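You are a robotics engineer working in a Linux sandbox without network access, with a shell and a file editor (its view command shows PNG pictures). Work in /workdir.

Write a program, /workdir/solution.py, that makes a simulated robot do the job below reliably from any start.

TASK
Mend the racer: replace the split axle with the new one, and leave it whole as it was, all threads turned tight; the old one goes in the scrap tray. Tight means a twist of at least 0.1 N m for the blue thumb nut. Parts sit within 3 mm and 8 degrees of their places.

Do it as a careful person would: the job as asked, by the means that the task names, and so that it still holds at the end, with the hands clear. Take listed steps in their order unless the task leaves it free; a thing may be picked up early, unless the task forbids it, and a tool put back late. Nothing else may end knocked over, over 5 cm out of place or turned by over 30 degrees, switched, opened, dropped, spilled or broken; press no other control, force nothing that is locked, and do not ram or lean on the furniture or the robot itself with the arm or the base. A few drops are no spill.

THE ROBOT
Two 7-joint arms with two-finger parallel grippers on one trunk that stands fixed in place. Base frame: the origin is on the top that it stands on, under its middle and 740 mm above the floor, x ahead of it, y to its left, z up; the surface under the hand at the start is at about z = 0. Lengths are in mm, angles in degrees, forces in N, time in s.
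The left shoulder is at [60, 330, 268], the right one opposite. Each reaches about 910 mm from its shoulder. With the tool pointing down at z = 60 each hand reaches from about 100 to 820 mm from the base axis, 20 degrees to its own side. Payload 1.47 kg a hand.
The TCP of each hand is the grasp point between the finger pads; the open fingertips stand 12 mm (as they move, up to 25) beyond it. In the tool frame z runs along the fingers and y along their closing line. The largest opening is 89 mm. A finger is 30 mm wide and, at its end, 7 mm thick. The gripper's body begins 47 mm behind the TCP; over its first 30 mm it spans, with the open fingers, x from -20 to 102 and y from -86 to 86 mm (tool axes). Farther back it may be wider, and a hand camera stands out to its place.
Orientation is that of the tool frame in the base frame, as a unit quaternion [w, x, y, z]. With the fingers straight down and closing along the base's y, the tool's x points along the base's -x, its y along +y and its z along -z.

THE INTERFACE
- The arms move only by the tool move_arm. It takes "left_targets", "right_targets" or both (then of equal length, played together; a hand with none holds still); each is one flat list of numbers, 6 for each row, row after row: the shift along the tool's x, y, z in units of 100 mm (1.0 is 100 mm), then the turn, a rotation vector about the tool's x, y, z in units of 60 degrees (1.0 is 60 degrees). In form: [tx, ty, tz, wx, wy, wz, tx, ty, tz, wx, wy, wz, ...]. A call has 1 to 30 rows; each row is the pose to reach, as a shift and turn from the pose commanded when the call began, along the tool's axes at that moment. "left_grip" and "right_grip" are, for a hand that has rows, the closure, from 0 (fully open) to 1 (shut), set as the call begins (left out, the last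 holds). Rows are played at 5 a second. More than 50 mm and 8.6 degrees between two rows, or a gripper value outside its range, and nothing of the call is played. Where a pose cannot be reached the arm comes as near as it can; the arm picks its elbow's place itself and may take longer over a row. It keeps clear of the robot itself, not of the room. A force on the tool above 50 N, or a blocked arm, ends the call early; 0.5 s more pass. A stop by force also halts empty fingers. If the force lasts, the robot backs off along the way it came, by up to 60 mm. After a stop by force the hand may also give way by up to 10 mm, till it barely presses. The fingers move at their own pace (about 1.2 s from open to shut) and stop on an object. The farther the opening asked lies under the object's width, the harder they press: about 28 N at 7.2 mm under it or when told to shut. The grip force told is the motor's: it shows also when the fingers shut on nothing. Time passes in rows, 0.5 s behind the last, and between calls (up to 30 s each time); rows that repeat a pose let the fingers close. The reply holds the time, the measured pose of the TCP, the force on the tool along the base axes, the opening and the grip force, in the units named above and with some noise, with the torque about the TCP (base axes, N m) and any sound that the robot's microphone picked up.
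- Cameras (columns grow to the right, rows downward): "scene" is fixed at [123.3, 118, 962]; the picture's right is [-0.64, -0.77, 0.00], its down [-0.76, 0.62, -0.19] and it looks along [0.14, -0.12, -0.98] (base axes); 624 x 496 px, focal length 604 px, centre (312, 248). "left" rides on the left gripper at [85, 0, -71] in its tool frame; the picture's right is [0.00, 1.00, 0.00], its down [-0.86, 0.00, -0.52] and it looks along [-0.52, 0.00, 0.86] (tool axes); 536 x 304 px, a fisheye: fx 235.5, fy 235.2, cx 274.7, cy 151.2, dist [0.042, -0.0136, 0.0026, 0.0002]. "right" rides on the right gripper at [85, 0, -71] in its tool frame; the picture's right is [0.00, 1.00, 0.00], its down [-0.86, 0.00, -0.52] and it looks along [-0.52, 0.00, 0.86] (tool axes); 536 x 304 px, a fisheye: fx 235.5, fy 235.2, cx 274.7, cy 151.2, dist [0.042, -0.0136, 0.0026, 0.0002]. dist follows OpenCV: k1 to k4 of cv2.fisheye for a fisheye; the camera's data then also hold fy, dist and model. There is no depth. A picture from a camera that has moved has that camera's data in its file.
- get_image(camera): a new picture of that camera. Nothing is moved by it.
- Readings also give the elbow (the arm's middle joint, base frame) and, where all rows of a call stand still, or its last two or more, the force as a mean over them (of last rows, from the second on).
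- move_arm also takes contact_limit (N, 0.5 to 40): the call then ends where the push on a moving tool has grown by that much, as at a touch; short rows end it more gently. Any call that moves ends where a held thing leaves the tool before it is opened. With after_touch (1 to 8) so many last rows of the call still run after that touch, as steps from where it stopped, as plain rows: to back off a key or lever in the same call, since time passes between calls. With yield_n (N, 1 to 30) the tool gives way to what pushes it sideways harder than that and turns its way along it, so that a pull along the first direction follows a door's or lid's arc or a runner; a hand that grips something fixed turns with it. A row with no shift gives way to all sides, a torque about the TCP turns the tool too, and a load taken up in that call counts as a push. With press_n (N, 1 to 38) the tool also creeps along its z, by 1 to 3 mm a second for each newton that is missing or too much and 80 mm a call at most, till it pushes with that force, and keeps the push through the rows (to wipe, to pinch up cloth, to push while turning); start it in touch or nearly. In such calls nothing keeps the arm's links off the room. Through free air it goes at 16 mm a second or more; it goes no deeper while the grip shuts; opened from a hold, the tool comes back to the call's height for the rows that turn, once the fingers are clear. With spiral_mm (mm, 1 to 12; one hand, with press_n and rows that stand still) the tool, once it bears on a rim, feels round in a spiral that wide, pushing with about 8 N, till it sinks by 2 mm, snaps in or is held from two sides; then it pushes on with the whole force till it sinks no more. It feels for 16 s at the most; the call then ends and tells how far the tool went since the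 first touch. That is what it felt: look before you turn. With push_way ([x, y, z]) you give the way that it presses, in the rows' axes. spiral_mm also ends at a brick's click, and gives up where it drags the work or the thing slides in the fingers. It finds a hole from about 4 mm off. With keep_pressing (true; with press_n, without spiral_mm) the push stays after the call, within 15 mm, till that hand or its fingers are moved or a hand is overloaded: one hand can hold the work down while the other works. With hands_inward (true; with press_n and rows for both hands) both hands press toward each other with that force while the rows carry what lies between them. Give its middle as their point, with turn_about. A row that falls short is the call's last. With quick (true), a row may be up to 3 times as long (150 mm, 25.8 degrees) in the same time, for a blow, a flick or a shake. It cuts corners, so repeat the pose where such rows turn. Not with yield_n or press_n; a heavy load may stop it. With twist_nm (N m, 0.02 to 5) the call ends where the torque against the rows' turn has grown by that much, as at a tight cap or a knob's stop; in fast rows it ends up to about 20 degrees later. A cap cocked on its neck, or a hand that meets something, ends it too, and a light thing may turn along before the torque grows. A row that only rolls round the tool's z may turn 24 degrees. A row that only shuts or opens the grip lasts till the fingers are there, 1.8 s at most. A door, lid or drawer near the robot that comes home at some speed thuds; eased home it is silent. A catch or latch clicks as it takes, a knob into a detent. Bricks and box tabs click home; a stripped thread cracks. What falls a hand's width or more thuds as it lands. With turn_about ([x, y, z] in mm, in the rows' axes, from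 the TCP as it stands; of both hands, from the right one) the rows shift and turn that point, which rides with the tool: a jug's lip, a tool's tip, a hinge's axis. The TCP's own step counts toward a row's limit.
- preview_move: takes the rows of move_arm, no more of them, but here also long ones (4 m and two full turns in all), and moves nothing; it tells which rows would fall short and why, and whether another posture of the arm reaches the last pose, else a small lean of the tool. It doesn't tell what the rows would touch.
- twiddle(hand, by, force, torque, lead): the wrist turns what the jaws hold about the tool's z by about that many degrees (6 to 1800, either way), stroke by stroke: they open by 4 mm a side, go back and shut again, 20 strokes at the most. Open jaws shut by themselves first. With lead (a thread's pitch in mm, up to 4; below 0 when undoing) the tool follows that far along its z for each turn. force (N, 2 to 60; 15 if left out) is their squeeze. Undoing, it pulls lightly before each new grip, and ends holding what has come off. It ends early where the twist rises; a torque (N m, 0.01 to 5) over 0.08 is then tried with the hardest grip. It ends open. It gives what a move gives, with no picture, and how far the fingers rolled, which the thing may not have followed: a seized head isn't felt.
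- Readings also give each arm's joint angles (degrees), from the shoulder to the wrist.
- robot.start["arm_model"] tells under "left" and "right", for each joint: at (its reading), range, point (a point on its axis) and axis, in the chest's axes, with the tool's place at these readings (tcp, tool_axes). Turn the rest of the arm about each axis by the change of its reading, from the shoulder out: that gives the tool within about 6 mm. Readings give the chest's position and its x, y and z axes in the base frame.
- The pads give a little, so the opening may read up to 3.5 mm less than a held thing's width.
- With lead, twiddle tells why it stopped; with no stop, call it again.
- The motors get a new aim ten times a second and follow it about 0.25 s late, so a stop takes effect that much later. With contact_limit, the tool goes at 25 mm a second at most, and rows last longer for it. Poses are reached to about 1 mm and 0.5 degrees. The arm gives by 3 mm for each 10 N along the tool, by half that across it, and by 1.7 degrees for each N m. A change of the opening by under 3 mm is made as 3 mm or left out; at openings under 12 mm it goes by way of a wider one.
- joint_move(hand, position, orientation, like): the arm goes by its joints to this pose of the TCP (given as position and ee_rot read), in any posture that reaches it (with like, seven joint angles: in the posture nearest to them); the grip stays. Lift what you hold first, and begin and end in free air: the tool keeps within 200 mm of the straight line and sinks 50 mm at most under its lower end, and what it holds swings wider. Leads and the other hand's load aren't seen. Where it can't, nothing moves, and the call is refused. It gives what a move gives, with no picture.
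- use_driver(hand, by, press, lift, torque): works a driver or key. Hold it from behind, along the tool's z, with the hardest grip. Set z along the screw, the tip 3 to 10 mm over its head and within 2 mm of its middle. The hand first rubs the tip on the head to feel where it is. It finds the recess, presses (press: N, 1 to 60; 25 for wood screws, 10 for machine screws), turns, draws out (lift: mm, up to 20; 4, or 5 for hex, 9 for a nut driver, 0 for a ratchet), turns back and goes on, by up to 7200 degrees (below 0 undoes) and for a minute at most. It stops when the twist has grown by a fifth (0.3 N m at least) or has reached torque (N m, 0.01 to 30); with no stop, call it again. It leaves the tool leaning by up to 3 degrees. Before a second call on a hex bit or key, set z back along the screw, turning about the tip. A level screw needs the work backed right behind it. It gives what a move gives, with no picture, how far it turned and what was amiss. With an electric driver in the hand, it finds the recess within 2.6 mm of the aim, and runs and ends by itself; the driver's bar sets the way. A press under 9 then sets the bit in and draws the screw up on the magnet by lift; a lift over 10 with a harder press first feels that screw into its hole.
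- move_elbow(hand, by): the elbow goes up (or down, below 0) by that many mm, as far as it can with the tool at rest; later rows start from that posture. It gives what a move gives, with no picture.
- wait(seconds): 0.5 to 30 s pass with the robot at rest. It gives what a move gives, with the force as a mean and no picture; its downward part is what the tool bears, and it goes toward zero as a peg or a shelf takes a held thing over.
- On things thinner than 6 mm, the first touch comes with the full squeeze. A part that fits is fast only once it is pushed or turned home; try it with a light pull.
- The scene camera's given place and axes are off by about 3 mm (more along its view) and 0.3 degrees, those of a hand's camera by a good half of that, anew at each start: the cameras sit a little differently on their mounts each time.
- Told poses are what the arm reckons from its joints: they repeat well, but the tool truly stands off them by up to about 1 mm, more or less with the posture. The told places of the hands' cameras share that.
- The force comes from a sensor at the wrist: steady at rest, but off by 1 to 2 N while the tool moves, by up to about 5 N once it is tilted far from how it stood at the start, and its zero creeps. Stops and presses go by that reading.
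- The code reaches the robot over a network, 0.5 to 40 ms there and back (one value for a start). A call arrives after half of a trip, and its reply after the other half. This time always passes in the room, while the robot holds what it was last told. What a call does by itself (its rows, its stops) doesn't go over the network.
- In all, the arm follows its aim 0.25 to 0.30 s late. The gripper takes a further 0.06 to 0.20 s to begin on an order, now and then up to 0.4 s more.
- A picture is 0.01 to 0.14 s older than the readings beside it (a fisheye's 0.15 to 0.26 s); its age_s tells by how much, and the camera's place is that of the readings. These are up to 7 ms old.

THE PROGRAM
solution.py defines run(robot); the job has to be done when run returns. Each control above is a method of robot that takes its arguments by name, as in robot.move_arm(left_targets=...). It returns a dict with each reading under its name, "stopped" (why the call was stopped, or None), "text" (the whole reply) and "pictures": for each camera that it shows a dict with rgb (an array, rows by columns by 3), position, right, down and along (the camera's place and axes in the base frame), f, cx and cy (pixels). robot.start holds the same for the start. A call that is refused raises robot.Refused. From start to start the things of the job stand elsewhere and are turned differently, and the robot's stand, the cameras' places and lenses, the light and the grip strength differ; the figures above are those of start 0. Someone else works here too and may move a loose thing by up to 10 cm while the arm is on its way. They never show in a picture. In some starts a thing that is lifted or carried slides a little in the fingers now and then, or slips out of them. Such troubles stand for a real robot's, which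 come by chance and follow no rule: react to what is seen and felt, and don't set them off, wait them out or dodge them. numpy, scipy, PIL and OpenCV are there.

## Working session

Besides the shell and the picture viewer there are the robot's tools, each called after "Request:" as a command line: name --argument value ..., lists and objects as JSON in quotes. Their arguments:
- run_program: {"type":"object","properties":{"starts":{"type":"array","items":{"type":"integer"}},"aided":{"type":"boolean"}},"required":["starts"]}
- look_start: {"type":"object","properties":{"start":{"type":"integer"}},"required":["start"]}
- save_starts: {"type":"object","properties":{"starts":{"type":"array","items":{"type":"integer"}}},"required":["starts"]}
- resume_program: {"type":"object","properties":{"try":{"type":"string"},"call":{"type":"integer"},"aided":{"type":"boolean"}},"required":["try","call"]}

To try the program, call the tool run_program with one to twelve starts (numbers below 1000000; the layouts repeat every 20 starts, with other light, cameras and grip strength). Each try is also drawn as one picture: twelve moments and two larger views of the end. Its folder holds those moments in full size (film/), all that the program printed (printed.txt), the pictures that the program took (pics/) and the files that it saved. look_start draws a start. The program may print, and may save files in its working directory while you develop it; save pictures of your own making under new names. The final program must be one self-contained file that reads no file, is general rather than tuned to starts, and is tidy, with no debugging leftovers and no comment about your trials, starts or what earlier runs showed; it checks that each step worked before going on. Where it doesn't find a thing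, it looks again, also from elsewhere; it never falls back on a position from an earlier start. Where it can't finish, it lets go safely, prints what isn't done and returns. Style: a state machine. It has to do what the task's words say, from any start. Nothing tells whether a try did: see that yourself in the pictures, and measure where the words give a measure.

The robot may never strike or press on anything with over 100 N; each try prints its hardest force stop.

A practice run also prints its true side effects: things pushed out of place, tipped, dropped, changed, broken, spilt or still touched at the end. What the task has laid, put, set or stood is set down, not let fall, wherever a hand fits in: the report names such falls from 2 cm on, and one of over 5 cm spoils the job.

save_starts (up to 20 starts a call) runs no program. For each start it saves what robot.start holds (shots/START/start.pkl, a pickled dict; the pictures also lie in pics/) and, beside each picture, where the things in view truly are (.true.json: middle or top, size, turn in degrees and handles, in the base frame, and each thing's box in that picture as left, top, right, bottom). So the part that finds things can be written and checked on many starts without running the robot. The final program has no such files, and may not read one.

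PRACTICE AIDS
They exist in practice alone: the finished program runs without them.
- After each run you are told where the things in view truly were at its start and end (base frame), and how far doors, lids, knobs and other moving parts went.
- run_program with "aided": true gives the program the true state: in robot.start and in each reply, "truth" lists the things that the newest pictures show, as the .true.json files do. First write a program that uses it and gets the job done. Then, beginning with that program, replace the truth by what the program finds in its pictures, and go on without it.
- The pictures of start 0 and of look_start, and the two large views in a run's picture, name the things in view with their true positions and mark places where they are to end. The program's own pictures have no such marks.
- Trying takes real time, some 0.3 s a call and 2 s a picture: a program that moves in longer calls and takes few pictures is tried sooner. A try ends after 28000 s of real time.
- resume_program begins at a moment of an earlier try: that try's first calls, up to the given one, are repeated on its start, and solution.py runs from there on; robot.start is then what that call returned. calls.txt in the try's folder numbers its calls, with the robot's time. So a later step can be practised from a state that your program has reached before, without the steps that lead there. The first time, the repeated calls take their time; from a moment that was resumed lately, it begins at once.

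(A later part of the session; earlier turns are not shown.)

```bash
cd /workdir && cat src/a_head.py src/c_parts.py src/f_arm.py
```

```text
"""Mend the toy racer: take it apart, swap the split axle for the new one, and build it up again.

The program is a state machine (class Job). Parts are located by fitting solid models to the hand
camera's pictures, and seated by touch. Lengths are in mm, angles in degrees, poses are 4 x 4 matrices.
"""
import cv2
import numpy as np
from scipy.spatial import ConvexHull
from scipy.spatial.transform import Rotation


# ---------------------------------------------------------------------------------------------- poses

def pose(shift=(0, 0, 0), turn=(0, 0, 0)):
    """A pose from a shift and a rotation vector."""
    T = np.eye(4)
    T[:3, :3] = Rotation.from_rotvec(np.asarray(turn, float), degrees=True).as_matrix()
    T[:3, 3] = shift
    return T


def flat(x, y, z, yaw=0.0):
    return pose((x, y, z), (0, 0, yaw))


def inverse(T):
    return np.linalg.inv(T)


def apply(T, points):
    return np.asarray(points, float) @ T[:3, :3].T + T[:3, 3]


def turn_of(T):
    return Rotation.from_matrix(T[:3, :3]).as_rotvec(degrees=True)


def shifted(T, shift):
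    """The pose moved along the base axes."""
    return pose(shift) @ T


def at_height(T, z):
    return shifted(T, (0, 0, z - T[2, 3]))


def heading(T):
    return np.degrees(np.arctan2(T[1, 0], T[0, 0]))


def wrap(angle, period=360.0):
    return (angle + period / 2) % period - period / 2


def gap(A, B):
    """Distance and angle between two poses."""
    return np.linalg.norm(A[:3, 3] - B[:3, 3]), np.linalg.norm(turn_of(inverse(A) @ B))


def apart(A, B):
    """Distance between two poses as seen from above."""
    return np.linalg.norm(A[:2, 3] - B[:2, 3])


# ---------------------------------------------------------------------------------------------- the kit
# Body, wing and chassis are drawn as they stand in the racer, whose origin is on the table under its middle.

BOARD = 8.0     # top of the repair board
PITCH = 1.25    # of the studs' thread


def axle_shape(inner, outer):
    tyre = roller([(15.4, inner), (17.8, inner + 2), (17.8, outer - 2), (15.4, outer)])
    return [('white', roller([(1.8, -inner), (1.8, inner)])), *both_sides('dark', tyre),
            *both_sides('yellow', roller([(12, outer - 1), (12, outer + 0.2)]))]


NUT = [('blue', lathe([(12.6, -7), (12.6, 7)]))]
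AXLE = axle_shape(20.2, 37.7)
BODY = [('white', box((96, 112.3), (-26.8, 26.8), (38, 41))),
        ('green', prism([(50, 38), (103.4, 39), (103.4, 41.6), (50, 56)], (-13, 13))),
        ('green', box((-85, 50.4), (-17.2, 17.2), (38, 56))),
        *both_sides('green', prism([(-37.7, 38), (25.8, 38), (25.8, 50.8), (-10, 50.8), (-37.7, 44.4)], (17, 27))),
        *both_sides('green', box((-85, -34.4), (13, 17.2), (56, 59.5))),
        ('dark', lathe([(12.5, 56), (12.5, 57)], -4)),
        ('red', lathe([(7.2, 57.3), (8.3, 61.5), (7.2, 65.6), (4.8, 68.3), (1.4, 69.7)], -4))]
WING = [('white', box((-78, -31.8), (-11.8, 11.8), (56, 61))),
        ('white', box((-79, -71), (-11.8, 11.8), (56, 64))),
        ('white', box((-100.3, -76.5), (-25.3, 25.3), (61, 63.3))),
        *both_sides('red', box((-101.2, -74.8), (25.3, 28), (54.2, 70)))]
CHASSIS = [('dark', box((-85, 85), (-18, 18), (18, 24))),
           *both_sides('dark', box((-84.5, 84.5), (12.7, 18), (18, 37))),
           ('dark', lathe([(4, 22), (4, 64), (2, 66)], 34)),
           ('dark', lathe([(4, 22), (4, 69), (2, 71)], -44)),
           *placed(pose((58.4, 0, 28.5)), axle_shape(19.8, 31.8)),
           *both_sides('hidden', box((-35, 35), (18, 28), (8, 25)))]
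TRAY = [('red', box((-59, 59), (-64, 64), (8, 12))),
        *both_sides('red', box((-59, 59), (61, 64), (8, 38))),
        ('red', box((56, 59), (-64, 64), (8, 38))), ('red', box((-59, -56), (-64, 64), (8, 38)))]


class Thing:
    """Something on the table: its shape about its own origin, and where it was last seen."""

    def __init__(self, name, shape, period=360):
        self.name, self.shape = name, shape
        self.period = period    # the turn about the upright after which it looks the same (0: any)
        self.pose = None
        self.rest = 0.0         # height of its origin when it lies on the board

    @property
    def radius(self):
        return np.linalg.norm(corners(self.shape)[:, :2], axis=1).max()

    def solids(self):
        return [] if self.pose is None else placed(self.pose, self.shape)


class Part(Thing):
    """A part of the racer. The fingers close on it along its y, with the TCP above its origin."""

    def __init__(self, name, shape, home, width, depth, entry, period=360, squeeze=10):
        super().__init__(name, shape, period)
        self.home = pose(home)                          # its place in the racer
        self.width = width                              # between the pads
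        self.shut = width - squeeze                     # the opening asked for to hold it
        self.grip = pose((0, 0, depth), (180, 0, 0))    # the tool's pose on it
        self.entry = entry                              # how far above its home it first meets the racer
        self.rest = BOARD - corners(shape)[:, 2].min()
        self.mounted = True


def spread(thing, spreads):
    """The spreads without the turn that leaves a round thing as it is."""
    return np.array(spreads) * (1, 1, 1, 1, thing.shape is not AXLE, thing.shape is not NUT)


def drawn_in_place(name, shape, home, **data):
    return Part(name, placed(inverse(pose(home)), shape), home, **data)


# ------------------------------------------------------------------------------------------------ arms

OPEN = 89.0
POSTURE = [70, -25, -45, 122, -18, 75, -135]    # the right arm's joints, with the elbow up and to its own side


class Trouble(Exception):
    """A step went wrong in a way that another attempt may mend."""


def upright(x, y, z, yaw):
    """The tool pointing down, its camera side toward the heading yaw."""
    return flat(x, y, z, yaw) @ pose(turn=(180, 0, 0))


class Arm:
    """One arm. Every move starts from the measured pose, so that small offsets don't add up."""

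    def __init__(self, robot, side):
        self.robot, self.side = robot, side
        self.shoulder = np.array(robot.start['arm_model'][side]['point'][0][:2])
        self.read(robot.start)

    def read(self, reply):
        w, x, y, z = reply[self.side + '_ee_rot']
        self.tool = pose(reply[self.side + '_position'], Rotation.from_quat([x, y, z, w]).as_rotvec(degrees=True))
        self.force = np.array(reply.get(self.side + '_mean force', reply[self.side + '_ft_force']))
        self.twist = reply[self.side + '_moment'][2]
        self.opening = reply[self.side + '_opening']
        self.grip_force = reply[self.side + '_finger_force']
        self.joints = reply[self.side + '_joint angles']

    def play(self, rows, rest=0, opening=None, **options):
        """Play rows of shift and turn, then rest; tells whether they ran to their end."""
        rows = np.array(list(rows) + [rows[-1]] * rest, float) / (100, 100, 100, 60, 60, 60)
        options[self.side + '_targets'] = rows.ravel().tolist()
        if opening is not None:
            options[self.side + '_grip'] = float(np.clip(1 - opening / OPEN, 0, 1))
        reply = self.robot.move_arm(**options)
        self.read(reply)
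        return not reply['stopped']

    def swing_to(self, target):
        """By how much the arm swings about its shoulder on the way to the pose."""
        now, then = (complex(*(T[:2, 3] - self.shoulder)) for T in (self.tool, target))
        return np.angle(then / now, deg=True)

    def wrist_at(self, target):
        """The last joint's angle at the pose."""
        return wrap(self.joints[6] + heading(inverse(self.tool) @ target) + self.swing_to(target))

    def move(self, target, step=30.0, rest=0, **options):
        """Go straight to the pose, rolling the way the wrist has room for; tells whether nothing stopped it."""
        roll = self.wrist_at(target) - self.joints[6] - self.swing_to(target)
        way = inverse(self.tool) @ target
        lean = turn_of(pose(turn=(0, 0, -roll)) @ way)
        count = int(max(np.linalg.norm(way[:3, 3]) / step, (abs(roll) + np.linalg.norm(lean)) / 8)) + 1
        path = [pose(way[:3, 3] * s, (0, 0, roll * s)) @ pose(turn=lean * s) for s in np.linspace(0, 1, count + 1)]
        for first in range(0, count, 21):
            legs = [inverse(path[first]) @ T for T in path[first + 1:first + 22]]
            if not self.play([(*T[:3, 3], *turn_of(T)) for T in legs], rest * (first + 21 >= count), **options):
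                return False
        return True

    def go(self, target, **options):
        """Move through free air."""
        if not self.move(target, **options):
            raise Trouble('the arm was stopped on its way')
        distance, angle = gap(self.tool, target)
        if distance > 8 or angle > 5:
            raise Trouble('the arm fell short')

    def settle(self, target):
        """Come to rest on the pose; the joints stick a little, so what is left is made up in part steps."""
        if gap(self.tool, target)[0] > 1:
            self.go(target, step=15, rest=2)
        for _ in range(4):
            if apart(self.tool, target) < 0.4:
                return
            self.play([(*0.6 * (inverse(self.tool) @ target)[:2, 3], 0, 0, 0, 0)], rest=2)

    def rise(self, by, step=15.0, **options):
        self.go(shifted(self.tool, (0, 0, by)), step=step, **options)

    def fingers(self, opening):
        self.play([np.zeros(6)], opening=opening)

    def roll(self, angle, advance=0.0, rate=23.0, **options):
        """Turn about the tool's z, clockwise from above, and advance along it."""
        shares = np.linspace(0, 1, int(abs(angle) / rate) + 2)[1:]
        return self.play([(0, 0, advance * s, 0, 0, angle * s) for s in shares], **options)

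    def repose(self, target, like):
        """Go to the pose by the joints, in the posture nearest to the one given."""
        x, y, z, w = Rotation.from_matrix(target[:3, :3]).as_quat().tolist()
        self.read(self.robot.joint_move(hand=self.side, position=target[:3, 3].tolist(), orientation=[w, x, y, z], like=like))

    def holds(self, part):
        return self.grip_force > 4 and -5.5 < self.opening - part.width < 3
```

```bash
cd /workdir && cat src/b_solids.py src/d_vision.py src/e_search.py && cat dev/hook.py dev/lg.py
```

```text
# --------------------------------------------------------------------------------------------- shapes
# A shape is a list of convex solids (colour, corner points). x points to the racer's nose, z up.

def prism(profile, ys):
    """An outline in (x, z), drawn out between two values of y."""
    return np.array([(x, y, z) for x, z in profile for y in ys], float)


def box(xs, ys, zs):
    return prism([(x, z) for x in xs for z in zs], ys)


def lathe(rings, x=0.0, sides=20):
    """A solid round an upright axis, from (radius, z) rings."""
    a = np.arange(sides) * 2 * np.pi / sides
    return np.vstack([np.c_[x + r * np.cos(a), r * np.sin(a), np.full(sides, z)] for r, z in rings])


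def roller(rings):
    """A solid round the y axis, from (radius, y) rings."""
    return lathe(rings)[:, [0, 2, 1]]


def both_sides(colour, points):
    return [(colour, points), (colour, points * (1, -1, 1))]


def placed(T, shape):
    return [(colour, apply(T, points)) for colour, points in shape]


def corners(shape):
    return np.vstack([points for _, points in shape])


def fingertip(opening):
    """How far the fingertips stand beyond the TCP; the fingers swing on 55 mm links."""
    return np.sqrt(55.0 ** 2 - (opening / 2 - 9.0) ** 2) - 29.7


def finger_shape(opening):
    """The fingers and their links in the tool frame, a little oversize."""
    y, z = opening / 2, fingertip(opening)
    blade = np.vstack([box((-16, 16), (y - 1, y + 8), (z + 1,)), box((-17, 17), (y - 1, y + 15), (z - 45,))])
    link = np.vstack([box((-17, 17), (y + 3, y + 28), (z - 36,)), box((-17, 17), (max(y - 5, 0), y + 62), (z - 72,))])
    return both_sides('hidden', blade) + both_sides('hidden', link)


# --------------------------------------------------------------------------------------------- vision

BOARD_RGB = np.array([146.0, 123.0, 95.0], np.float32)
PLANAR = (6, 6, 0, 0, 0, 6)             # spreads of shift and turn for a thing that lies flat
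MOUNT = (3, 3, 3, 0.4, 0.4, 0.4)        # the same for the camera on its mount


def ramp(values, low, high):
    return np.clip((values - low) / (high - low), 0, 1)


def sample(image, pixels):
    xy = np.asarray(pixels, np.float32)
    return cv2.remap(image, xy[..., 0], xy[..., 1], cv2.INTER_LINEAR)


def balanced(rgb):
    """The picture with its colour cast and exposure evened out on the brown board."""
    rgb = rgb.astype(np.float32)
    r, g, b = np.moveaxis(rgb, 2, 0)
    board = (r > 60) & (r - b > 0.17 * r) & (r - b < 0.55 * r) & (g - b > 0.3 * (r - b)) & (r > g)
    if board.sum() < 2000:
        return rgb
    return rgb * BOARD_RGB / np.median(rgb[board], axis=0)


def colour_maps(rgb):
    """For each colour of the kit, how well each pixel matches it (0 to 1)."""
    r, g, b = np.moveaxis(cv2.GaussianBlur(rgb, (0, 0), 0.6), 2, 0)
    maps = {'green': ramp((g - np.maximum(r, b)) / (g + 15), 0.05, 0.2),
            'blue': ramp((b - np.maximum(r, g)) / (b + 15), 0.18, 0.33),
            'red': ramp((r - np.maximum(g, b)) / (r + 15), 0.3, 0.48),
            'yellow': ramp((np.minimum(r, g) - b) / (r + 15), 0.28, 0.42)}
    warm = ramp((r - b) / (r + 15), 0.05, 0.2)
    grey = (1 - warm) * (1 - maps['green']) * (1 - maps['blue'])
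    light = ramp((r + g + b) / 3, 65, 115)
    maps.update(white=grey * light, dark=grey * (1 - light), board=warm * (1 - maps['red']) * (1 - maps['yellow']))
    return maps


def told_camera(picture):
    T = pose(picture['position'])
    T[:3, :3] = Rotation.from_matrix(np.c_[picture['right'], picture['down'], picture['along']]).as_matrix()
    return T


class Shot:
    """One picture: its colours, its camera, and the robot's own fingers, which hide a part of it."""

    def __init__(self, picture, camera, fingers=()):
        self.camera, self.fingers = camera, list(fingers)
        self.focal = np.array([picture['f'], picture.get('fy', picture['f'])])
        self.centre = np.array([picture['cx'], picture['cy']]) - 0.5
        self.dist = picture['dist'] if picture.get('model') == 'fisheye' else None
        self.rgb = balanced(picture['rgb'])
        self.maps = colour_maps(self.rgb)
        self.frame = np.zeros(self.rgb.shape[:2], np.float32)
        self.frame[2:-2, 2:-2] = 1
        if self.dist is not None:
            rows, columns = np.indices(self.frame.shape)
            self.frame[np.hypot(columns - self.centre[0], rows - self.centre[1]) > 1.1 * self.focal[0]] = 0
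            self.frame[-20:] = 0

    def pixels(self, points, camera=None):
        q = apply(inverse(self.camera if camera is None else camera), points)
        if self.dist is None:
            return self.centre + self.focal * q[..., :2] / q[..., 2:]
        radius = np.linalg.norm(q[..., :2], axis=-1, keepdims=True) + 1e-9
        angle = np.arctan2(radius, q[..., 2:])
        bent = angle * (1 + sum(k * angle ** (2 * i + 2) for i, k in enumerate(self.dist)))
        return self.centre + self.focal * bent * q[..., :2] / radius

    def cast(self, points, z):
        """Where the lines of sight through the points meet the level plane at z."""
        eye = self.camera[:3, 3]
        return eye[:2] + (points[:, :2] - eye[:2]) * (eye[2] - z) / np.maximum(eye[2] - points[:, 2:], 5.0)

    def first_hits(self, points, solids):
        """For each point, the number of the solid that its line of sight meets first (one more for none)."""
        eye = self.camera[:3, 3]
        depths = [np.full(len(points), 1e6) for _ in range(len(solids) + 1)]
        for i, (_, solid) in enumerate(solids):
            planes = ConvexHull(solid).equations
            slopes = (points - eye) @ planes[:, :3].T + 1e-12
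            crossings = -(planes[:, :3] @ eye + planes[:, 3]) / slopes
            enter = np.where(slopes < 0, crossings, 0).max(axis=1)
            leave = np.where(slopes > 0, crossings, np.inf).min(axis=1)
            depths[i] = np.where(enter < leave, enter, np.inf)
        return np.argmin(depths, axis=0)

    def visible(self, solids=()):
        """The pixels that neither the fingers nor these solids cover."""
        seen = self.frame.copy()
        for _, solid in self.fingers + list(solids):
            cv2.fillConvexPoly(seen, cv2.convexHull(self.pixels(solid).round().astype(np.int32)), 0)
        return seen


def outline(shot, solids, others):
    """Where the solids should show a change of colour: rows of solid, corner, next corner and fraction."""
    z = corners(solids)[:, 2].mean()
    marks, spots, normals = [], [], []
    for i, (colour, solid) in enumerate(solids):
        if colour in ('hidden', 'yellow'):
            continue
        shadow = shot.cast(solid, z)
        ring = cv2.convexHull(shadow.astype(np.float32), returnPoints=False)[:, 0]
        for a, b in zip(ring, np.roll(ring, -1)):
            along = shadow[b] - shadow[a]
            length = np.linalg.norm(along)
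            count = int(length / 2 + 0.6)
            for fraction in (np.arange(count) + 0.5) / max(count, 1):
                marks.append((i, a, b, fraction))
                spots.append((*(shadow[a] + fraction * along), z))
                normals.append((along[1] / length, -along[0] / length, 0))
    scene = solids + list(others) + shot.fingers
    colours = np.array([colour for colour, _ in scene] + [''])
    spots, normals = np.array(spots), np.array(normals)
    inner, outer = shot.first_hits(np.vstack([spots - normals, spots + 1.2 * normals]), scene).reshape(2, -1)
    return [mark for mark, i, o in zip(marks, inner, outer) if i == mark[0] and colours[o] not in (colours[i], 'hidden')]


def match_edges(shot, solids, marks, reach):
    """Seek each outline point across its edge: points, normals, pixels found, and how sure each one is."""
    starts, ends = (np.array([solids[m[0]][1][m[k]] for m in marks]) for k in (1, 2))
    points = starts + np.array([m[3] for m in marks])[:, None] * (ends - starts)
    expected = shot.pixels(points)
    along = shot.pixels(points + 0.01 * (ends - starts)) - expected
    normals = np.c_[along[:, 1], -along[:, 0]] / np.linalg.norm(along, axis=1, keepdims=True)
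    middles = shot.pixels(np.array([solid.mean(0) for _, solid in solids]))[[m[0] for m in marks]]
    normals *= np.sign(np.sum(normals * (expected - middles), axis=1, keepdims=True))

    offsets = np.arange(-reach - 2.5, reach + 2.6, 0.5)
    lines = expected[:, None] + offsets[:, None] * normals[:, None]
    colours = np.array([solids[m[0]][0] for m in marks])
    match = np.zeros(lines.shape[:2], np.float32)
    for colour in set(colours):
        match[colours == colour] = sample(shot.maps[colour], lines[colours == colour])
    kernel = np.r_[np.ones(5), 0, -np.ones(5)][None] / 5
    drop = cv2.filter2D(match, -1, kernel)[:, 5:-5]
    best = np.argmax(drop - 0.15 * (offsets[5:-5] / reach) ** 2, axis=1)
    index = np.arange(len(marks))
    sure = ramp(drop[index, best], 0.15, 0.5)

    window = best[:, None] + np.arange(11)
    rgb = sample(shot.rgb, lines)[index[:, None], window]
    contrast = rgb[:, :1] - rgb[:, -1:]
    inside = np.sum((rgb - rgb[:, -1:]) * contrast, axis=2) / (np.sum(contrast ** 2, axis=2) + 1e-6)
    offset = offsets[best + 5] + 0.5 * np.sum(np.clip(inside, 0, 1) - 0.5, axis=1)
    in_view = sample(shot.frame, lines)[index[:, None], window].min(axis=1) > 0.9
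    found = expected + offset[:, None] * normals
    return points[in_view], normals[in_view], found[in_view], sure[in_view]


def fit(shots, shape, guess, spread=PLANAR, others=(), calibrate=False, reaches=(12, 8, 5, 3, 2)):
    """Move a shape from its guessed pose till its outline lies on the pictures' edges.

    spread tells how far it may shift and turn along its own axes (0: not at all). With calibrate the
    camera's mount is fitted too. Gives the pose, the share of the outline that agrees, and the mount's change.
    """
    spreads = np.r_[spread, MOUNT if calibrate else np.zeros(6)]
    free = np.flatnonzero(spreads)
    x = np.zeros(12)
    cameras = [shot.camera for shot in shots]
    agreement = 0.0

    def misses(x, edges):
        T, mount = guess @ pose(x[:3], x[3:6]), pose(x[6:9], x[9:])
        return np.concatenate([np.sum((shot.pixels(apply(T, own), camera @ mount) - found) * normals, axis=1)
                               for shot, camera, own, normals, found, _ in edges])

    for reach in reaches:
        T = guess @ pose(x[:3], x[3:6])
        solids, edges = placed(T, shape), []
        for shot, camera in zip(shots, cameras):
            marks = outline(shot, solids, others)
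            if marks:
                points, *rest = match_edges(shot, solids, marks, reach)
                edges.append((shot, camera, apply(inverse(T), points), *rest))
        sure = np.concatenate([edge[-1] for edge in edges] + [[]])
        if sure.sum() < 8:
            return guess, 0.0, np.eye(4)
        for _ in range(4):
            miss = misses(x, edges)
            slopes = np.array([(misses(x + 0.05 * np.eye(12)[k], edges) - miss) / 0.05 for k in free]).T
            weights = sure / 3 / (1 + (miss / (0.35 * reach)) ** 2)
            normal = slopes.T @ (slopes * weights[:, None]) + np.diag(spreads[free] ** -2.0)
            x[free] -= np.linalg.solve(normal, slopes.T @ (weights * miss) + x[free] / spreads[free] ** 2)
        agreement = float(np.mean(sure * (np.abs(misses(x, edges)) < 2)))
        for shot, camera in zip(shots, cameras):
            shot.camera = camera @ pose(x[6:9], x[9:])
    return guess @ pose(x[:3], x[3:6]), agreement, pose(x[6:9], x[9:])


class Plan:
    """A shot redrawn as a square plan of the level plane at z."""

    def __init__(self, shot, centre, half, z, step):
        self.shot, self.z, self.step = shot, z, step
        self.size = 2 * int(half / step) + 1
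        self.low = np.asarray(centre, float)[:2] - step * (self.size // 2)

    def place(self, rows, columns):
        return np.stack([self.low[0] + columns * self.step, self.low[1] + rows * self.step, self.z + 0 * rows], axis=-1)

    def view(self, images):
        pixels = self.shot.pixels(self.place(*np.indices((self.size, self.size))))
        return np.dstack([sample(image, pixels) for image in images])

    def cover(self, image, solids, value):
        """Paint the ground under the solids."""
        for _, solid in solids:
            cv2.fillConvexPoly(image, cv2.convexHull(((solid[:, :2] - self.low) / self.step).round().astype(np.int32)), value)
        return image

    def stencil(self, solids, colours):
        """Weights that reward each colour where the solids show it, and punish it right around them."""
        painted = np.zeros((self.size, self.size), np.uint8)
        for colour, solid in sorted(solids, key=lambda item: item[1][:, 2].max()):
            cells = (self.shot.cast(solid, self.z) - self.low) / self.step
            label = colours.index(colour) + 1 if colour in colours else 255
            cv2.fillConvexPoly(painted, cv2.convexHull((cells * 16).round().astype(np.int32)), label, shift=4)
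        layers, total = [], 0.0
        for label in range(1, len(colours) + 1):
            inside = (painted == label).astype(np.float32)
            around = cv2.dilate(inside, np.ones((9, 9), np.uint8)) * (painted == 0)
            weight = np.sqrt(inside.sum())
            layers.append(weight * (inside / max(inside.sum(), 1) - around / max(around.sum(), 1)))
            total += weight
        return np.dstack(layers).astype(np.float32) / np.float32(total)


def search(shot, thing, centre, half, others):
    """Poses at which the thing may lie flat within a square about the centre, the likeliest first."""
    colours = [c for c in ('green', 'blue', 'red', 'dark', 'white') if c in dict(thing.shape)][:4]
    step = np.clip(thing.radius / 25, 1.5, 4.0)
    level = thing.rest + corners(thing.shape)[:, 2].mean()
    near = Plan(shot, centre, thing.radius + 10 * step, level, step)
    wide = Plan(shot, centre, thing.radius + 10 * step + half, level, step)
    visible = shot.visible(others)
    image = wide.view([shot.maps[colour] * visible for colour in colours])
    yaws = np.arange(0, max(thing.period, 1), 7.5)
    stencils = [near.stencil(placed(flat(*centre[:2], thing.rest, yaw), thing.shape), colours) for yaw in yaws]
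    scores = np.array([cv2.matchTemplate(image, stencil, cv2.TM_CCORR) for stencil in stencils])
    best, found = scores.max(axis=0), []
    for _ in range(4):
        row, column = np.unravel_index(np.argmax(best), best.shape)
        if best[row, column] < 0.35:
            break
        x, y, _ = wide.place(row + near.size // 2, column + near.size // 2)
        guess = flat(x, y, thing.rest, yaws[np.argmax(scores[:, row, column])])
        T, agreement, _ = fit([shot], thing.shape, guess, spread(thing, PLANAR), others)
        found.append((best[row, column] + agreement, T))
        cv2.circle(best, (int(column), int(row)), int(thing.radius / step), 0, -1)
    return sorted(found, key=lambda item: -item[0])




# ===== dev hook =====
import pickle, traceback, builtins
_LOG = open('log.txt', 'w')
def _log(*a): _LOG.write(' '.join(str(x) for x in a) + '\n'); _LOG.flush()
_G = dict(t=0, state='', n=0, truth=None, calls=0)
def print(*a): builtins.print(_G['t'], *a); _log('PRINT', *a)
def _six(T): return np.round(np.r_[T[:3, 3], turn_of(T)], 1).tolist()
class _Robot:
    def __init__(self, robot): self._r = robot; self.start = robot.start; self.Refused = robot.Refused
    def __getattr__(self, name):
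        def call(**kw):
            r = getattr(self._r, name)(**kw); _G['calls'] += 1
            if 'truth' in r and name == 'get_image': _G['truth'] = r['truth']
            if 'right_position' in r:
                _G['t'] = r['time_s']
                rows = kw.get('right_targets', [])
                o = {k: (round(v, 2) if isinstance(v, float) else v) for k, v in kw.items() if not k.endswith('targets')}
                extra = [l[:150] for l in r['text'].split('\n') if not l.startswith(('left', 'right_', 'time_s', 'chest', 'stops so', 'right joints allow'))]
                last = np.round(np.array(rows[-6:]) * (100, 100, 100, 60, 60, 60), 1).tolist() if rows else ''
                _log(f"  #{_G['calls']} {r['time_s']} {name[:5]} {len(rows)//6} {last} {o or ''} -> {r['right_position']} F{r.get('right_mean force', r['right_ft_force'])} Mz {r['right_moment'][2]} o{r['right_opening']} J{np.round(r['right_joint angles']).astype(int).tolist()}", extra or '')
            return r
        return call
_Shot = Shot.__init__
def _shot(self, picture, camera, fingers=()):
    _Shot(self, picture, camera, fingers)
    job = _G['job']; self.n = _G['n']; _G['n'] += 1
    if SAVE: pickle.dump(dict(pic=picture, camera=camera, fingers=list(fingers), tool=job.arm.tool, opening=job.arm.opening, truth=_G['truth'], state=_G['state'], t=_G['t'], in_hand=job.in_hand,
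        part=job.part and job.part.name, things={p.name: (p.pose, getattr(p, 'mounted', None)) for p in job.parts + [job.racer, job.tray]}), open(f's{self.n:03d}.pkl', 'wb'))
    T = [f"{t['name'].split()[-1] if 'axle' not in t['name'] else t['name'].split()[0]}{tuple(int(v) for v in t['centre'])}y{t['yaw']:.0f}t{t['tilt']}" for t in (_G['truth'] or []) if 'centre' in t and any(k in t['name'] for k in ('nut', 'wing', 'body', 'axle', 'chassis', 'tray', 'board'))]
    _log(f"  #{_G['calls']} SHOT {self.n}", *T)
Shot.__init__ = _shot
_fit = fit
def fit(shots, shape, guess, *a, **k):
    T, ag, M = _fit(shots, shape, guess, *a, **k)
    names = ['axle' if 'axle' in p.name else 'nut' if 'nut' in p.name else p.name for p in _G['job'].parts + [_G['job'].racer, _G['job'].tray] if p.shape is shape] or ['held']
    _log('    fit', names[0], [s.n for s in shots], 'at', _six(T), 'moved', _six(inverse(guess) @ T), f'agree {ag:.2f}', _six(M) if k.get('calibrate') else '')
    return T, ag, M
def _wrap(name):
    f = getattr(Job, name)
    def g(self):
        _G['state'] = name; _log('STATE', name, self.part and self.part.name, self.goal, _G['t'], '#', _G['calls'])
        if name in KEEP: pickle.dump({k: v for k, v in self.__dict__.items() if k not in ('robot', 'arm', 'idle_arm')} and _dump(self), open(f"job{_G['calls']}.pkl", 'wb'))
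        return f(self)
    g.__name__ = name; setattr(Job, name, g)
def _dump(job):
    return dict(mount=job.mount, things={p.name: (p.pose, getattr(p, 'mounted', None)) for p in job.parts + [job.racer, job.tray]}, spots={p.name: T for p, T in job.spots.items()},
                undone={p.name: v for p, v in job.undone.items()}, loose=[p.name for p in job.loose_nuts], wide=[s.n for s in job.wide_shots])
SAVE = True; KEEP = ('inspect',)
for _n in STATES: _wrap(_n)
def run(robot):
    job = _G['job'] = Job(_Robot(robot))
    try: job.run()
    except Exception: builtins.print(traceback.format_exc()[-1500:]); _log(traceback.format_exc())
import sys, re
# lg.py run from to [filter of truth names]
run, a, b = sys.argv[1], float(sys.argv[2]), float(sys.argv[3]); names = sys.argv[4].split(',') if len(sys.argv) > 4 else []
mode = sys.argv[5] if len(sys.argv) > 5 else ''
t = 0
for l in open(f'/workdir/runs/{run}/log.txt'):
    m = re.match(r'  #\d+ ([\d.]+) ', l)
    if m: t = float(m[1])
    if not a <= t <= b: continue
    if 'm' in mode and m and 'stopped' not in l and 'heard' not in l and 'reach' not in l: continue
    if 'SHOT' in l:
        h = ' '.join(l.split()[:3]); l = h + ' ' + ' '.join(x for x in re.findall(r'\w+\(.*?\)y-?\d+t\d+', l) if x.split('(')[0] in names)
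    if l.startswith('    fit') and 'f' not in mode and l.split()[1] not in names + ['held', 'racer'] and not (l.split()[1] == 'axle' and {'new', 'split'} & set(names)): continue
    l = l.strip().replace('move_ ', '').replace("'right_grip': ", 'g').replace("'contact_limit': ", 'c').replace(', ', ',').replace('(right hand)', '').replace('the force on the tool changed by as much as was asked', 'touch')
    l = re.sub(r'\.0\b', '', l).replace('-0,', '0,').replace('-0]', '0]')
    if 'j' not in mode: l = re.sub(r' J\[.*,(-?\d+)\]', r' w\1', l, count=1) if ' J[' in l and '["' not in l and "['" not in l else re.sub(r' J\[[^\]]*\]', '', l)
    l = re.sub(r'; the commanded pose.*', '', l)
    print(l[:230])
```

```bash
cd /workdir && ls runs | tail -20; python dev/lg.py 013_start1 540 690 nut,chassis m | cut -c1-230 | head -90
```

```text
009_start15
009_start16
009_start18
009_start2
009_start3
009_start4
009_start6
009_start7
009_start8
009_start9
010_start1
010_start15
010_start18
010_start4
011_start4
012_start0
013_start0
013_start1
013_start2
013_start4
#334 SHOT 57 nut(198,73,15)y-25t0 nut(232,-124,81)y-50t0 chassis(230,-80,44)y-90t0
fit held [57] at [230.8,-123.8,82,-1.4,0.4,-179.4] moved [-0.2,0,-0.8,0,-0.2,0] agree 0.96
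#339 546.5 9 [-0.1,0.4,8.9,0,0.1,0.3] {c3} -> [229.2,-124.7,99.7] F[-0.7,0.3,0.8] Mz 0.04 o25.3 ["stopped in row 1 : touch
#345 553 7 [-0.2,0.4,6.8,-0.2,-0.5,0.2] {c3} -> [232.1,-123.8,100.1] F[-1.1,-0.1,0.9] Mz 0.03 o25.3 ["stopped in row 2 : touch
#351 559.4 7 [0,0.1,6.6,-0.5,-0.1,-0.5] {c3} -> [231.2,-122.5,99.9] F[-0.7,-6,3.3] Mz 0.01 o25.3 ["stopped in row 2 : touch
#356 565 7 [0.2,0.1,6,-0.2,0,-0.2] {c3} -> [230.1,-121.7,99] F[-0.7,2.4,-0.4] Mz -0.01 o25.3 ["stopped in row 4 : touch
#362 571.7 7 [0,-0.4,6.9,0.5,0.3,-0.3] {c3} -> [229.2,-122.7,99.9] F[0.3,3.2,-1] Mz -0.04 o25.3 ["stopped in row 3 : touch
#368 578.4 8 [0.3,-0.3,7.7,0.5,0.1,0.1] {c3} -> [230.3,-123.9,100.9] F[-0.7,1.6,0.1] Mz 0 o25.3 ["stopped in row 3 : touch
#375 586.3 8 [0.4,-0.4,7.5,1,0.1,0] {c3} -> [231.5,-124,100.7] F[-1.2,1.9,0.6] Mz -0.01 o25.3 ["stopped in row 4 : touch
#381 592.8 8 [0.2,-0.3,7,0.8,0.1,-0.1] {c3} -> [233.5,-123.3,100.4] F[-0.8,3.7,-0.7] Mz 0.01 o25.3 ["stopped in row 2 : touch
#386 598.2 7 [-0.2,0.1,6.6,-0.3,-0.2,0] {c3} -> [232.7,-122.1,99.9] F[-1.2,0.3,0.9] Mz -0.03 o25.3 ["stopped in row 3 : touch
#393 605.9 6 [-0.3,0.1,5.9,-0.5,-0.3,0.1] {c3} -> [231.2,-121.2,99.3] F[-1,-0.1,0.7] Mz -0.02 o25.3 ["stopped in row 3 : touch
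#399 612.5 7 [0,0.4,6,-0.2,0.3,0.1] {c3} -> [230,-121.2,99.3] F[0.1,-3.7,1.7] Mz -0.05 o25.3 ["stopped in row 3 : touch
#406 620.2 7 [-0.2,-0.5,6.1,0.3,0,0] {c3} -> [228.6,-121.5,99.3] F[0.7,0.1,0] Mz -0.16 o25.3 ["stopped in row 3 : touch
#411 625.8 8 [0.2,-0.4,7,0.8,0,0.3] {c3} -> [227.8,-122.4,99.8] F[-0.4,2.3,-0.4] Mz -0.02 o25.3 ["stopped in row 4 : touch
#418 633.6 9 [0.5,0.2,8.2,0.9,0,-0.1] {c3} -> [228.7,-124.9,101.3] F[-0.8,1.5,0] Mz 0.01 o25.3 ["stopped in row 3 : touch
#425 641.5 9 [0.1,0.2,8.2,1.4,0.2,0] {c3} -> [230.1,-125.9,101] F[-0.7,1.9,0.2] Mz 0.01 o25.3 ["stopped in row 4 : touch
#432 649.7 8 [0.6,-0.5,7.5,1.4,0.2,-0.1] {c3} -> [231.7,-124.7,100.4] F[-1.4,1.8,1.1] Mz -0.02 o25.3 ["stopped in row 5 : touch
#439 657.3 8 [0.1,-0.1,7.2,1.1,0.2,-0.2] {c3} -> [233,-125.6,100.7] F[-1.7,5.2,-0.5] Mz -0.03 o25.3 ["stopped in row 2 : touch
PRINT seat: the rear nut does not go into its place
STATE recover rear nut racer 658.1 # 440
PRINT recover: the arm fell short
STATE recover rear nut racer 664.3 # 444
PRINT recover: the arm fell short
STATE recover rear nut racer 666.8 # 446
PRINT recover: the arm fell short
STATE recover rear nut racer 671.9 # 450
PRINT recover: the arm fell short
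STATE recover rear nut racer 674.4 # 452
PRINT recover: the arm fell short
STATE recover rear nut racer 679.2 # 456
PRINT recover: the arm fell short
STATE recover rear nut racer 681.7 # 458
PRINT recover: the arm fell short
STATE give_up rear nut racer 686.6 # 462
PRINT Not done. Off the racer: front nut,rear nut - not tight: front nut,rear nut - the split axle is out
#463 687.5 21 [0.2,0.3,41.9,0,0,0] {c3} -> [270.4,-225,82.1] F[-1.9,-0.8,3] Mz 0.03 o24.9 ["stopped in row 2 : touch
```

```bash
cd /workdir && python dev/lg.py 013_start1 520 566 nut,chassis | cut -c1-200; python dev/lg.py 013_start1 655 668 nut,chassis | cut -c1-200
```

```text
#320 522.3 14 [0.1,-35.2,-0.1,-0.5,0.1,90] {g0} -> [230.1,-120.3,114.3] F[-0.7,-0.35,0.01] Mz 0.02 o88.9 w-45
#321 SHOT 54 nut(198,73,15)y-25t0 nut(266,-224,15)y174t0 chassis(230,-80,44)y-90t0
fit racer [53,54] at [230.1,-79.5,0,0,0,90.7] moved [0.2,-0.3,0,0,0,0.3] agree 0.91
STATE choose wing racer 522.3 # 321
STATE grasp rear nut racer 522.3 # 321
#322 525.7 8 [-103.4,35.6,-1.5,-0.3,-0.1,45.7] {g0} -> [266.4,-223.1,115.9] F[-0.4,-0.56,0.16] Mz 0.02 o88.9 w-22
#323 SHOT 55 nut(198,73,15)y-25t0 nut(266,-224,15)y174t0 chassis(230,-80,44)y-90t0
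fit nut [55] at [267.5,-223.1,18.7,0.1,-0.2,44.9] moved [0.2,-0.3,0,0,0,0] agree 1.00
#324 527.3 1 [0,0,0,0,0,0] {g0.52} -> [266.4,-223,115.8] F[-0.59,-0.15,0.33] Mz 0.02 o42.5 w-22
#325 528.1 1 [0.5,0.8,10.7,0.2,0.2,0.1]  -> [266.9,-223,105] F[-0.5,-0.6,0.4] Mz 0.03 o42.5 w-22
#326 529.5 4 [-0.1,0.6,35.5,-0.2,-0.1,-0.4]  -> [267.9,-223.6,69.6] F[-0.19,-0.28,0.12] Mz 0.02 o42.5 w-22
#327 531.4 7 [-0.1,-0.7,30.1,0.1,0.1,0.1] {c5} -> [267.6,-222.9,39.4] F[-0.7,0.2,0.2] Mz 0.02 o42.5 w-22
#328 532.8 1 [0,0,0,0,0,0] {g0.83} -> [267.7,-222.9,39.4] F[-0.52,-0.45,0.69] Mz 0.02 o25.3 w-22
#329 SHOT 56 nut(198,73,15)y-25t0 nut(266,-224,15)y174t0 chassis(230,-80,44)y-90t0
fit held [56] at [267.7,-223,17.3,0.3,-0.8,45] moved [-0.1,-0.1,-1.3,0,-0.8,0] agree 1.00
STATE lift rear nut racer 532.8 # 329
#330 534.1 3 [0,0,-15,0,0,0]  -> [267.3,-223.4,55] F[-0.4,-0.5,0.1] Mz 0.02 o25.3 w-22
STATE seat rear nut racer 534.1 # 330
#331 535.5 4 [0.1,0,-53.8,0,0,0]  -> [267.3,-223.4,108.1] F[-0.4,-0.4,0.1] Mz 0.02 o25.3 w-21
#332 539.6 18 [44.8,-96.5,-0.9,0.4,0.1,-135.7]  -> [230.9,-123.2,108.9] F[-0.6,-0.4,0] Mz 0.01 o25.3 w-124
#333 540.8 3 [0.2,-0.3,4.6,0.2,0.1,-0.1]  -> [230.5,-123.9,105] F[-0.49,-0.3,0.22] Mz 0.02 o25.3 w-124
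#334 SHOT 57 nut(198,73,15)y-25t0 nut(232,-124,81)y-50t0 chassis(230,-80,44)y-90t0
fit held [57] at [230.8,-123.8,82,-1.4,0.4,-179.4] moved [-0.2,0,-0.8,0,-0.2,0] agree 0.96
#335 542.3 4 [-0.2,0.4,5.7,0.2,0.1,-15.2]  -> [231.7,-122.2,102.2] F[-0.92,-1.05,5.95] Mz 0.03 o25.3 w-138
#336 543.5 3 [0.8,-0.6,0,0,0,0]  -> [231.5,-122.3,102.2] F[0.47,0.6,4.83] Mz 0.02 o25.3 w-138
#337 544.6 3 [0.7,-0.6,0,0,0,0]  -> [231.3,-122.5,102.2] F[0.59,0.73,4.77] Mz 0.02 o25.3 w-138
#338 545.8 3 [0.5,-0.5,0,0,0,0]  -> [230.7,-123.9,102.2] F[0.15,0.86,4.91] Mz 0.02 o25.3 w-137
#339 546.5 9 [-0.1,0.4,8.9,0,0.1,0.3] {c3} -> [229.2,-124.7,99.7] F[-0.7,0.3,0.8] Mz 0.04 o25.3 ["stopped in row 1 : touch
#340 547.3 1 [0,0,0.4,0,0,0]  -> [229.2,-124.9,99.7] F[-0.8,2.6,0] Mz 0.03 o25.3 w-137
#341 548.5 3 [-3.2,0.5,0.4,-0.1,-0.1,0.2]  -> [231.4,-124.4,99.9] F[-5.06,-2.88,6.22] Mz 0 o25.3 w-138
#342 549.6 3 [-0.6,0.4,0,0,0,0]  -> [231.4,-124.2,100] F[-4.86,-2.71,5.98] Mz 0.01 o25.3 w-138
#343 550.8 3 [-0.5,0.3,0,0,0,0]  -> [232.1,-124.1,100.1] F[-4.55,-3.37,5.55] Mz 0 o25.3 w-138
#344 552 3 [-0.1,0.3,0,0,0,0]  -> [232.1,-123.9,100.1] F[-4.19,-3.16,5.29] Mz 0 o25.3 w-138
#345 553 7 [-0.2,0.4,6.8,-0.2,-0.5,0.2] {c3} -> [232.1,-123.8,100.1] F[-1.1,-0.1,0.9] Mz 0.03 o25.3 ["stopped in row 2 : touch
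#346 553.8 1 [0,0,0.8,0,0,0]  -> [232,-123.6,100.1] F[-4.1,-3.6,5.1] Mz 0.02 o25.3 w-138
#347 554.9 3 [0.2,1.4,0.8,-0.3,-0.3,0.1]  -> [231.9,-123.6,100] F[-3.67,-6.37,6.55] Mz 0.03 o25.3 w-137
#348 556.1 3 [0.1,0.8,0,0,0,0]  -> [231.2,-123.2,99.7] F[-2.1,-10.69,9.46] Mz -0.01 o25.3 w-136
#349 557.3 3 [-0.3,0.5,0,0,0,0]  -> [231.3,-123.1,99.8] F[-2.68,-9.7,7.78] Mz 0 o25.3 w-136
#350 558.5 3 [-0.2,0.4,0,0,0,0]  -> [231.4,-122.4,99.9] F[-2.51,-10.59,7.86] Mz 0 o25.3 w-136
#351 559.4 7 [0,0.1,6.6,-0.5,-0.1,-0.5] {c3} -> [231.2,-122.5,99.9] F[-0.7,-6,3.3] Mz 0.01 o25.3 ["stopped in row 2 : touch
#352 560.2 1 [0,0,0.6,0,0,0]  -> [231.5,-122.4,99.9] F[-1.8,-8.2,4.9] Mz -0.13 o25.3 w-137
#353 561.4 3 [1.4,0.5,0.6,-0.4,-0.2,-0.3]  -> [230.7,-122.6,99.6] F[-0.9,-9.06,6.56] Mz -0.14 o25.3 w-137
#354 562.5 3 [0.4,0.3,0,0,0,0]  -> [230.5,-122.6,99.5] F[-0.83,-9.07,6.89] Mz -0.13 o25.3 w-137
#355 563.7 3 [0.2,0.2,0,0,0,0]  -> [230.2,-122.3,99.3] F[-1.04,-11.26,7.76] Mz -0.14 o25.3 w-137
#356 565 7 [0.2,0.1,6,-0.2,0,-0.2] {c3} -> [230.1,-121.7,99] F[-0.7,2.4,-0.4] Mz -0.01 o25.3 ["stopped in row 4 : touch
#357 565.8 1 [0,0,-0.3,0,0,0]  -> [230.1,-121.7,99] F[-0.8,2.5,-0.2] Mz -0.02 o25.3 w-137
#437 655.1 3 [0.2,-0.4,0,0,0,0]  -> [233.1,-124.5,100.3] F[-4.31,7.03,3.45] Mz -0.06 o25.3 w-138
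#438 656.3 3 [0.2,-0.4,0,0,0,0]  -> [233.1,-125.2,100.5] F[-4.01,7.48,3] Mz -0.07 o25.3 w-138
#439 657.3 8 [0.1,-0.1,7.2,1.1,0.2,-0.2] {c3} -> [233,-125.6,100.7] F[-1.7,5.2,-0.5] Mz -0.03 o25.3 ["stopped in row 2 : touch
#440 658.1 1 [0,0,1.4,0,0,0]  -> [233.2,-125.6,100.8] F[-3.8,6.8,3.5] Mz -0.16 o25.3 w-139
PRINT seat: the rear nut does not go into its place
STATE recover rear nut racer 658.1 # 440
#441 659.6 wait 0  {'seconds': 1} -> [233.2,-125.6,100.8] F[-3.73,6.96,3.34] Mz -0.14 o25.3 w-139
#442 660.7 2 [0,0.4,-20,0,0,0]  -> [232.6,-128.2,117.4] F[-0.8,-1,-2.4] Mz 0.02 o25.3 w-138
#443 662.7 7 [-5.4,-103.8,8.3,0.1,-0.2,30.1]  -> [266.1,-226.2,110.5] F[-0.9,-0.4,-2.3] Mz 0.03 o25.3 w-127
#444 664.3 5 [-0.2,-0.5,39.7,0.2,-0.1,0.1]  -> [272.9,-223.9,82] F[0.19,0.4,21.34] Mz 0.04 o25.3 w-126
PRINT recover: the arm fell short
STATE recover rear nut racer 664.3 # 444
#445 665.8 wait 0  {'seconds': 1} -> [272.7,-224,82] F[0.46,1.09,20.16] Mz 0.04 o25.3 w-126
#446 666.8 2 [-0.4,0,-20,0,0,0]  -> [266.3,-227.1,90.8] F[-0.7,-0.4,-2] Mz 0.03 o24.9 w-126
PRINT recover: the arm fell short
STATE recover rear nut racer 666.8 # 446
```

```bash
cd /workdir && python dev/lg.py 013_start2 0 900 nut m | grep -A8 "STATE seat .* nut" | cut -c1-200; python dev/lg.py 013_start4 540 600 nut,chassis m | cut -c1-170
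```

```text
STATE seat rear nut racer 517.6 # 320
#324 SHOT 58 nut(374,-111,15)y136t0 nut(229,-223,84)y125t0
fit held [58] at [229.2,-223.3,83,-2.2,0,179.6] moved [0.2,0,0,0,0.6,0] agree 0.88
#326 527.2 7 [0.2,0.1,6.4,0.1,-0.1,0] {c3} -> [229.7,-223.8,95] F[0.2,-1.1,0.5] Mz -0.01 o25.2 ["stopped in row 7 : touch
STATE screw_down rear nut racer 527.2 # 326
#359 623.2 21 [0,0,0.8,0,0,241.2] {'twist_nm': 0.05} -> [230.1,-223.8,87.9] F[0.9,-1.7,-0.3] Mz -0.06 o25.2 ['stopped in row 20 : the torque grew by the amount asked
STATE inspect rear nut racer 635.7 # 370
#373 SHOT 59 nut(374,-111,15)y136t0 nut(229,-224,68)y135t0
#375 SHOT 60 nut(374,-111,15)y136t0 nut(229,-224,68)y135t0
--
STATE seat front nut racer 663.5 # 388
#393 SHOT 63 nut(231,-145,78)y-44t1 nut(229,-224,68)y135t0
fit held [63] at [230.1,-145.4,78.3,-0.4,-0.3,-149.9] moved [0,0,-0.1,0,0.1,0] agree 1.00
#395 674.7 7 [0.3,-0.1,6,0,0,-0.3] {c3} -> [229.6,-145.6,91.9] F[-0.5,-1.7,-0.1] Mz 0.01 o24.7 ["stopped in row 4 : touch
STATE screw_down front nut racer 674.7 # 395
#428 767 21 [0,0,0.8,0,0,242.6] {'twist_nm': 0.05} -> [229.5,-145.8,84.9] F[-1.6,-2.5,0.9] Mz -0.07 o25.7 ['stopped in row 19 : the torque grew by the amount asked
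STATE inspect front nut racer 774 # 434
#437 SHOT 64 nut(230,-146,63)y-45t0 nut(229,-224,68)y135t0
#439 SHOT 65 nut(230,-146,63)y-45t0 nut(229,-224,68)y135t0
#329 SHOT 59 nut(204,72,15)y-8t0 nut(232,-125,81)y-59t1 chassis(230,-80,44)y-90t0
fit held [59] at [230.6,-124.7,81.8,2.7,-0.7,165.2] moved [-0.1,0,-0.2,0,-0.5,0] agree 1.00
#331 544.9 7 [0.3,0,6.2,-0.2,-0.2,-0.1] {c3} -> [230.7,-124.2,99.5] F[-0.5,0.3,0.3] Mz -0.05 o24.8 ["stopped in row 3 : touch
#338 552.7 7 [0.5,0.1,6.4,0.1,0,-0.1] {c3} -> [232.3,-124.5,99.7] F[-0.6,-0.2,0.4] Mz 0 o24.8 ["stopped in row 3 : touch
#343 558.2 7 [-0.1,0.2,6.4,-0.1,0.2,0.3] {c3} -> [230.9,-123.5,99.6] F[0.4,-0.8,0.5] Mz -0.03 o24.8 ["stopped in row 3 : touch
#349 564.8 7 [0,0.3,6,-0.1,0,0.3] {c3} -> [229.8,-123.5,99.2] F[0,-3.7,1.5] Mz -0.01 o24.8 ["stopped in row 3 : touch
#356 572.7 6 [-0.4,-0.2,5.7,0.1,0,-0.3] {c3} -> [228.9,-124.1,99] F[0.5,0.2,-0.1] Mz 0 o24.8 ["stopped in row 3 : touch
#363 580.7 7 [0.1,-0.3,6.3,0.5,-0.1,0] {c3} -> [230.5,-125.1,99.5] F[-1.7,4.5,-0.7] Mz 0 o24.8 ["stopped in row 3 : touch
#369 587.4 7 [-0.3,-0.4,6.4,0.1,-0.2,0.1] {c3} -> [231.4,-125.1,99.8] F[-0.1,3.7,-0.9] Mz 0 o24.8 ["stopped in row 3 : touch
#376 595.2 7 [0.2,0.3,6.8,-0.3,0,0] {c3} -> [233.5,-124.5,100.1] F[-0.2,0.4,0.2] Mz 0 o24.8 ["stopped in row 3 : touch
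```

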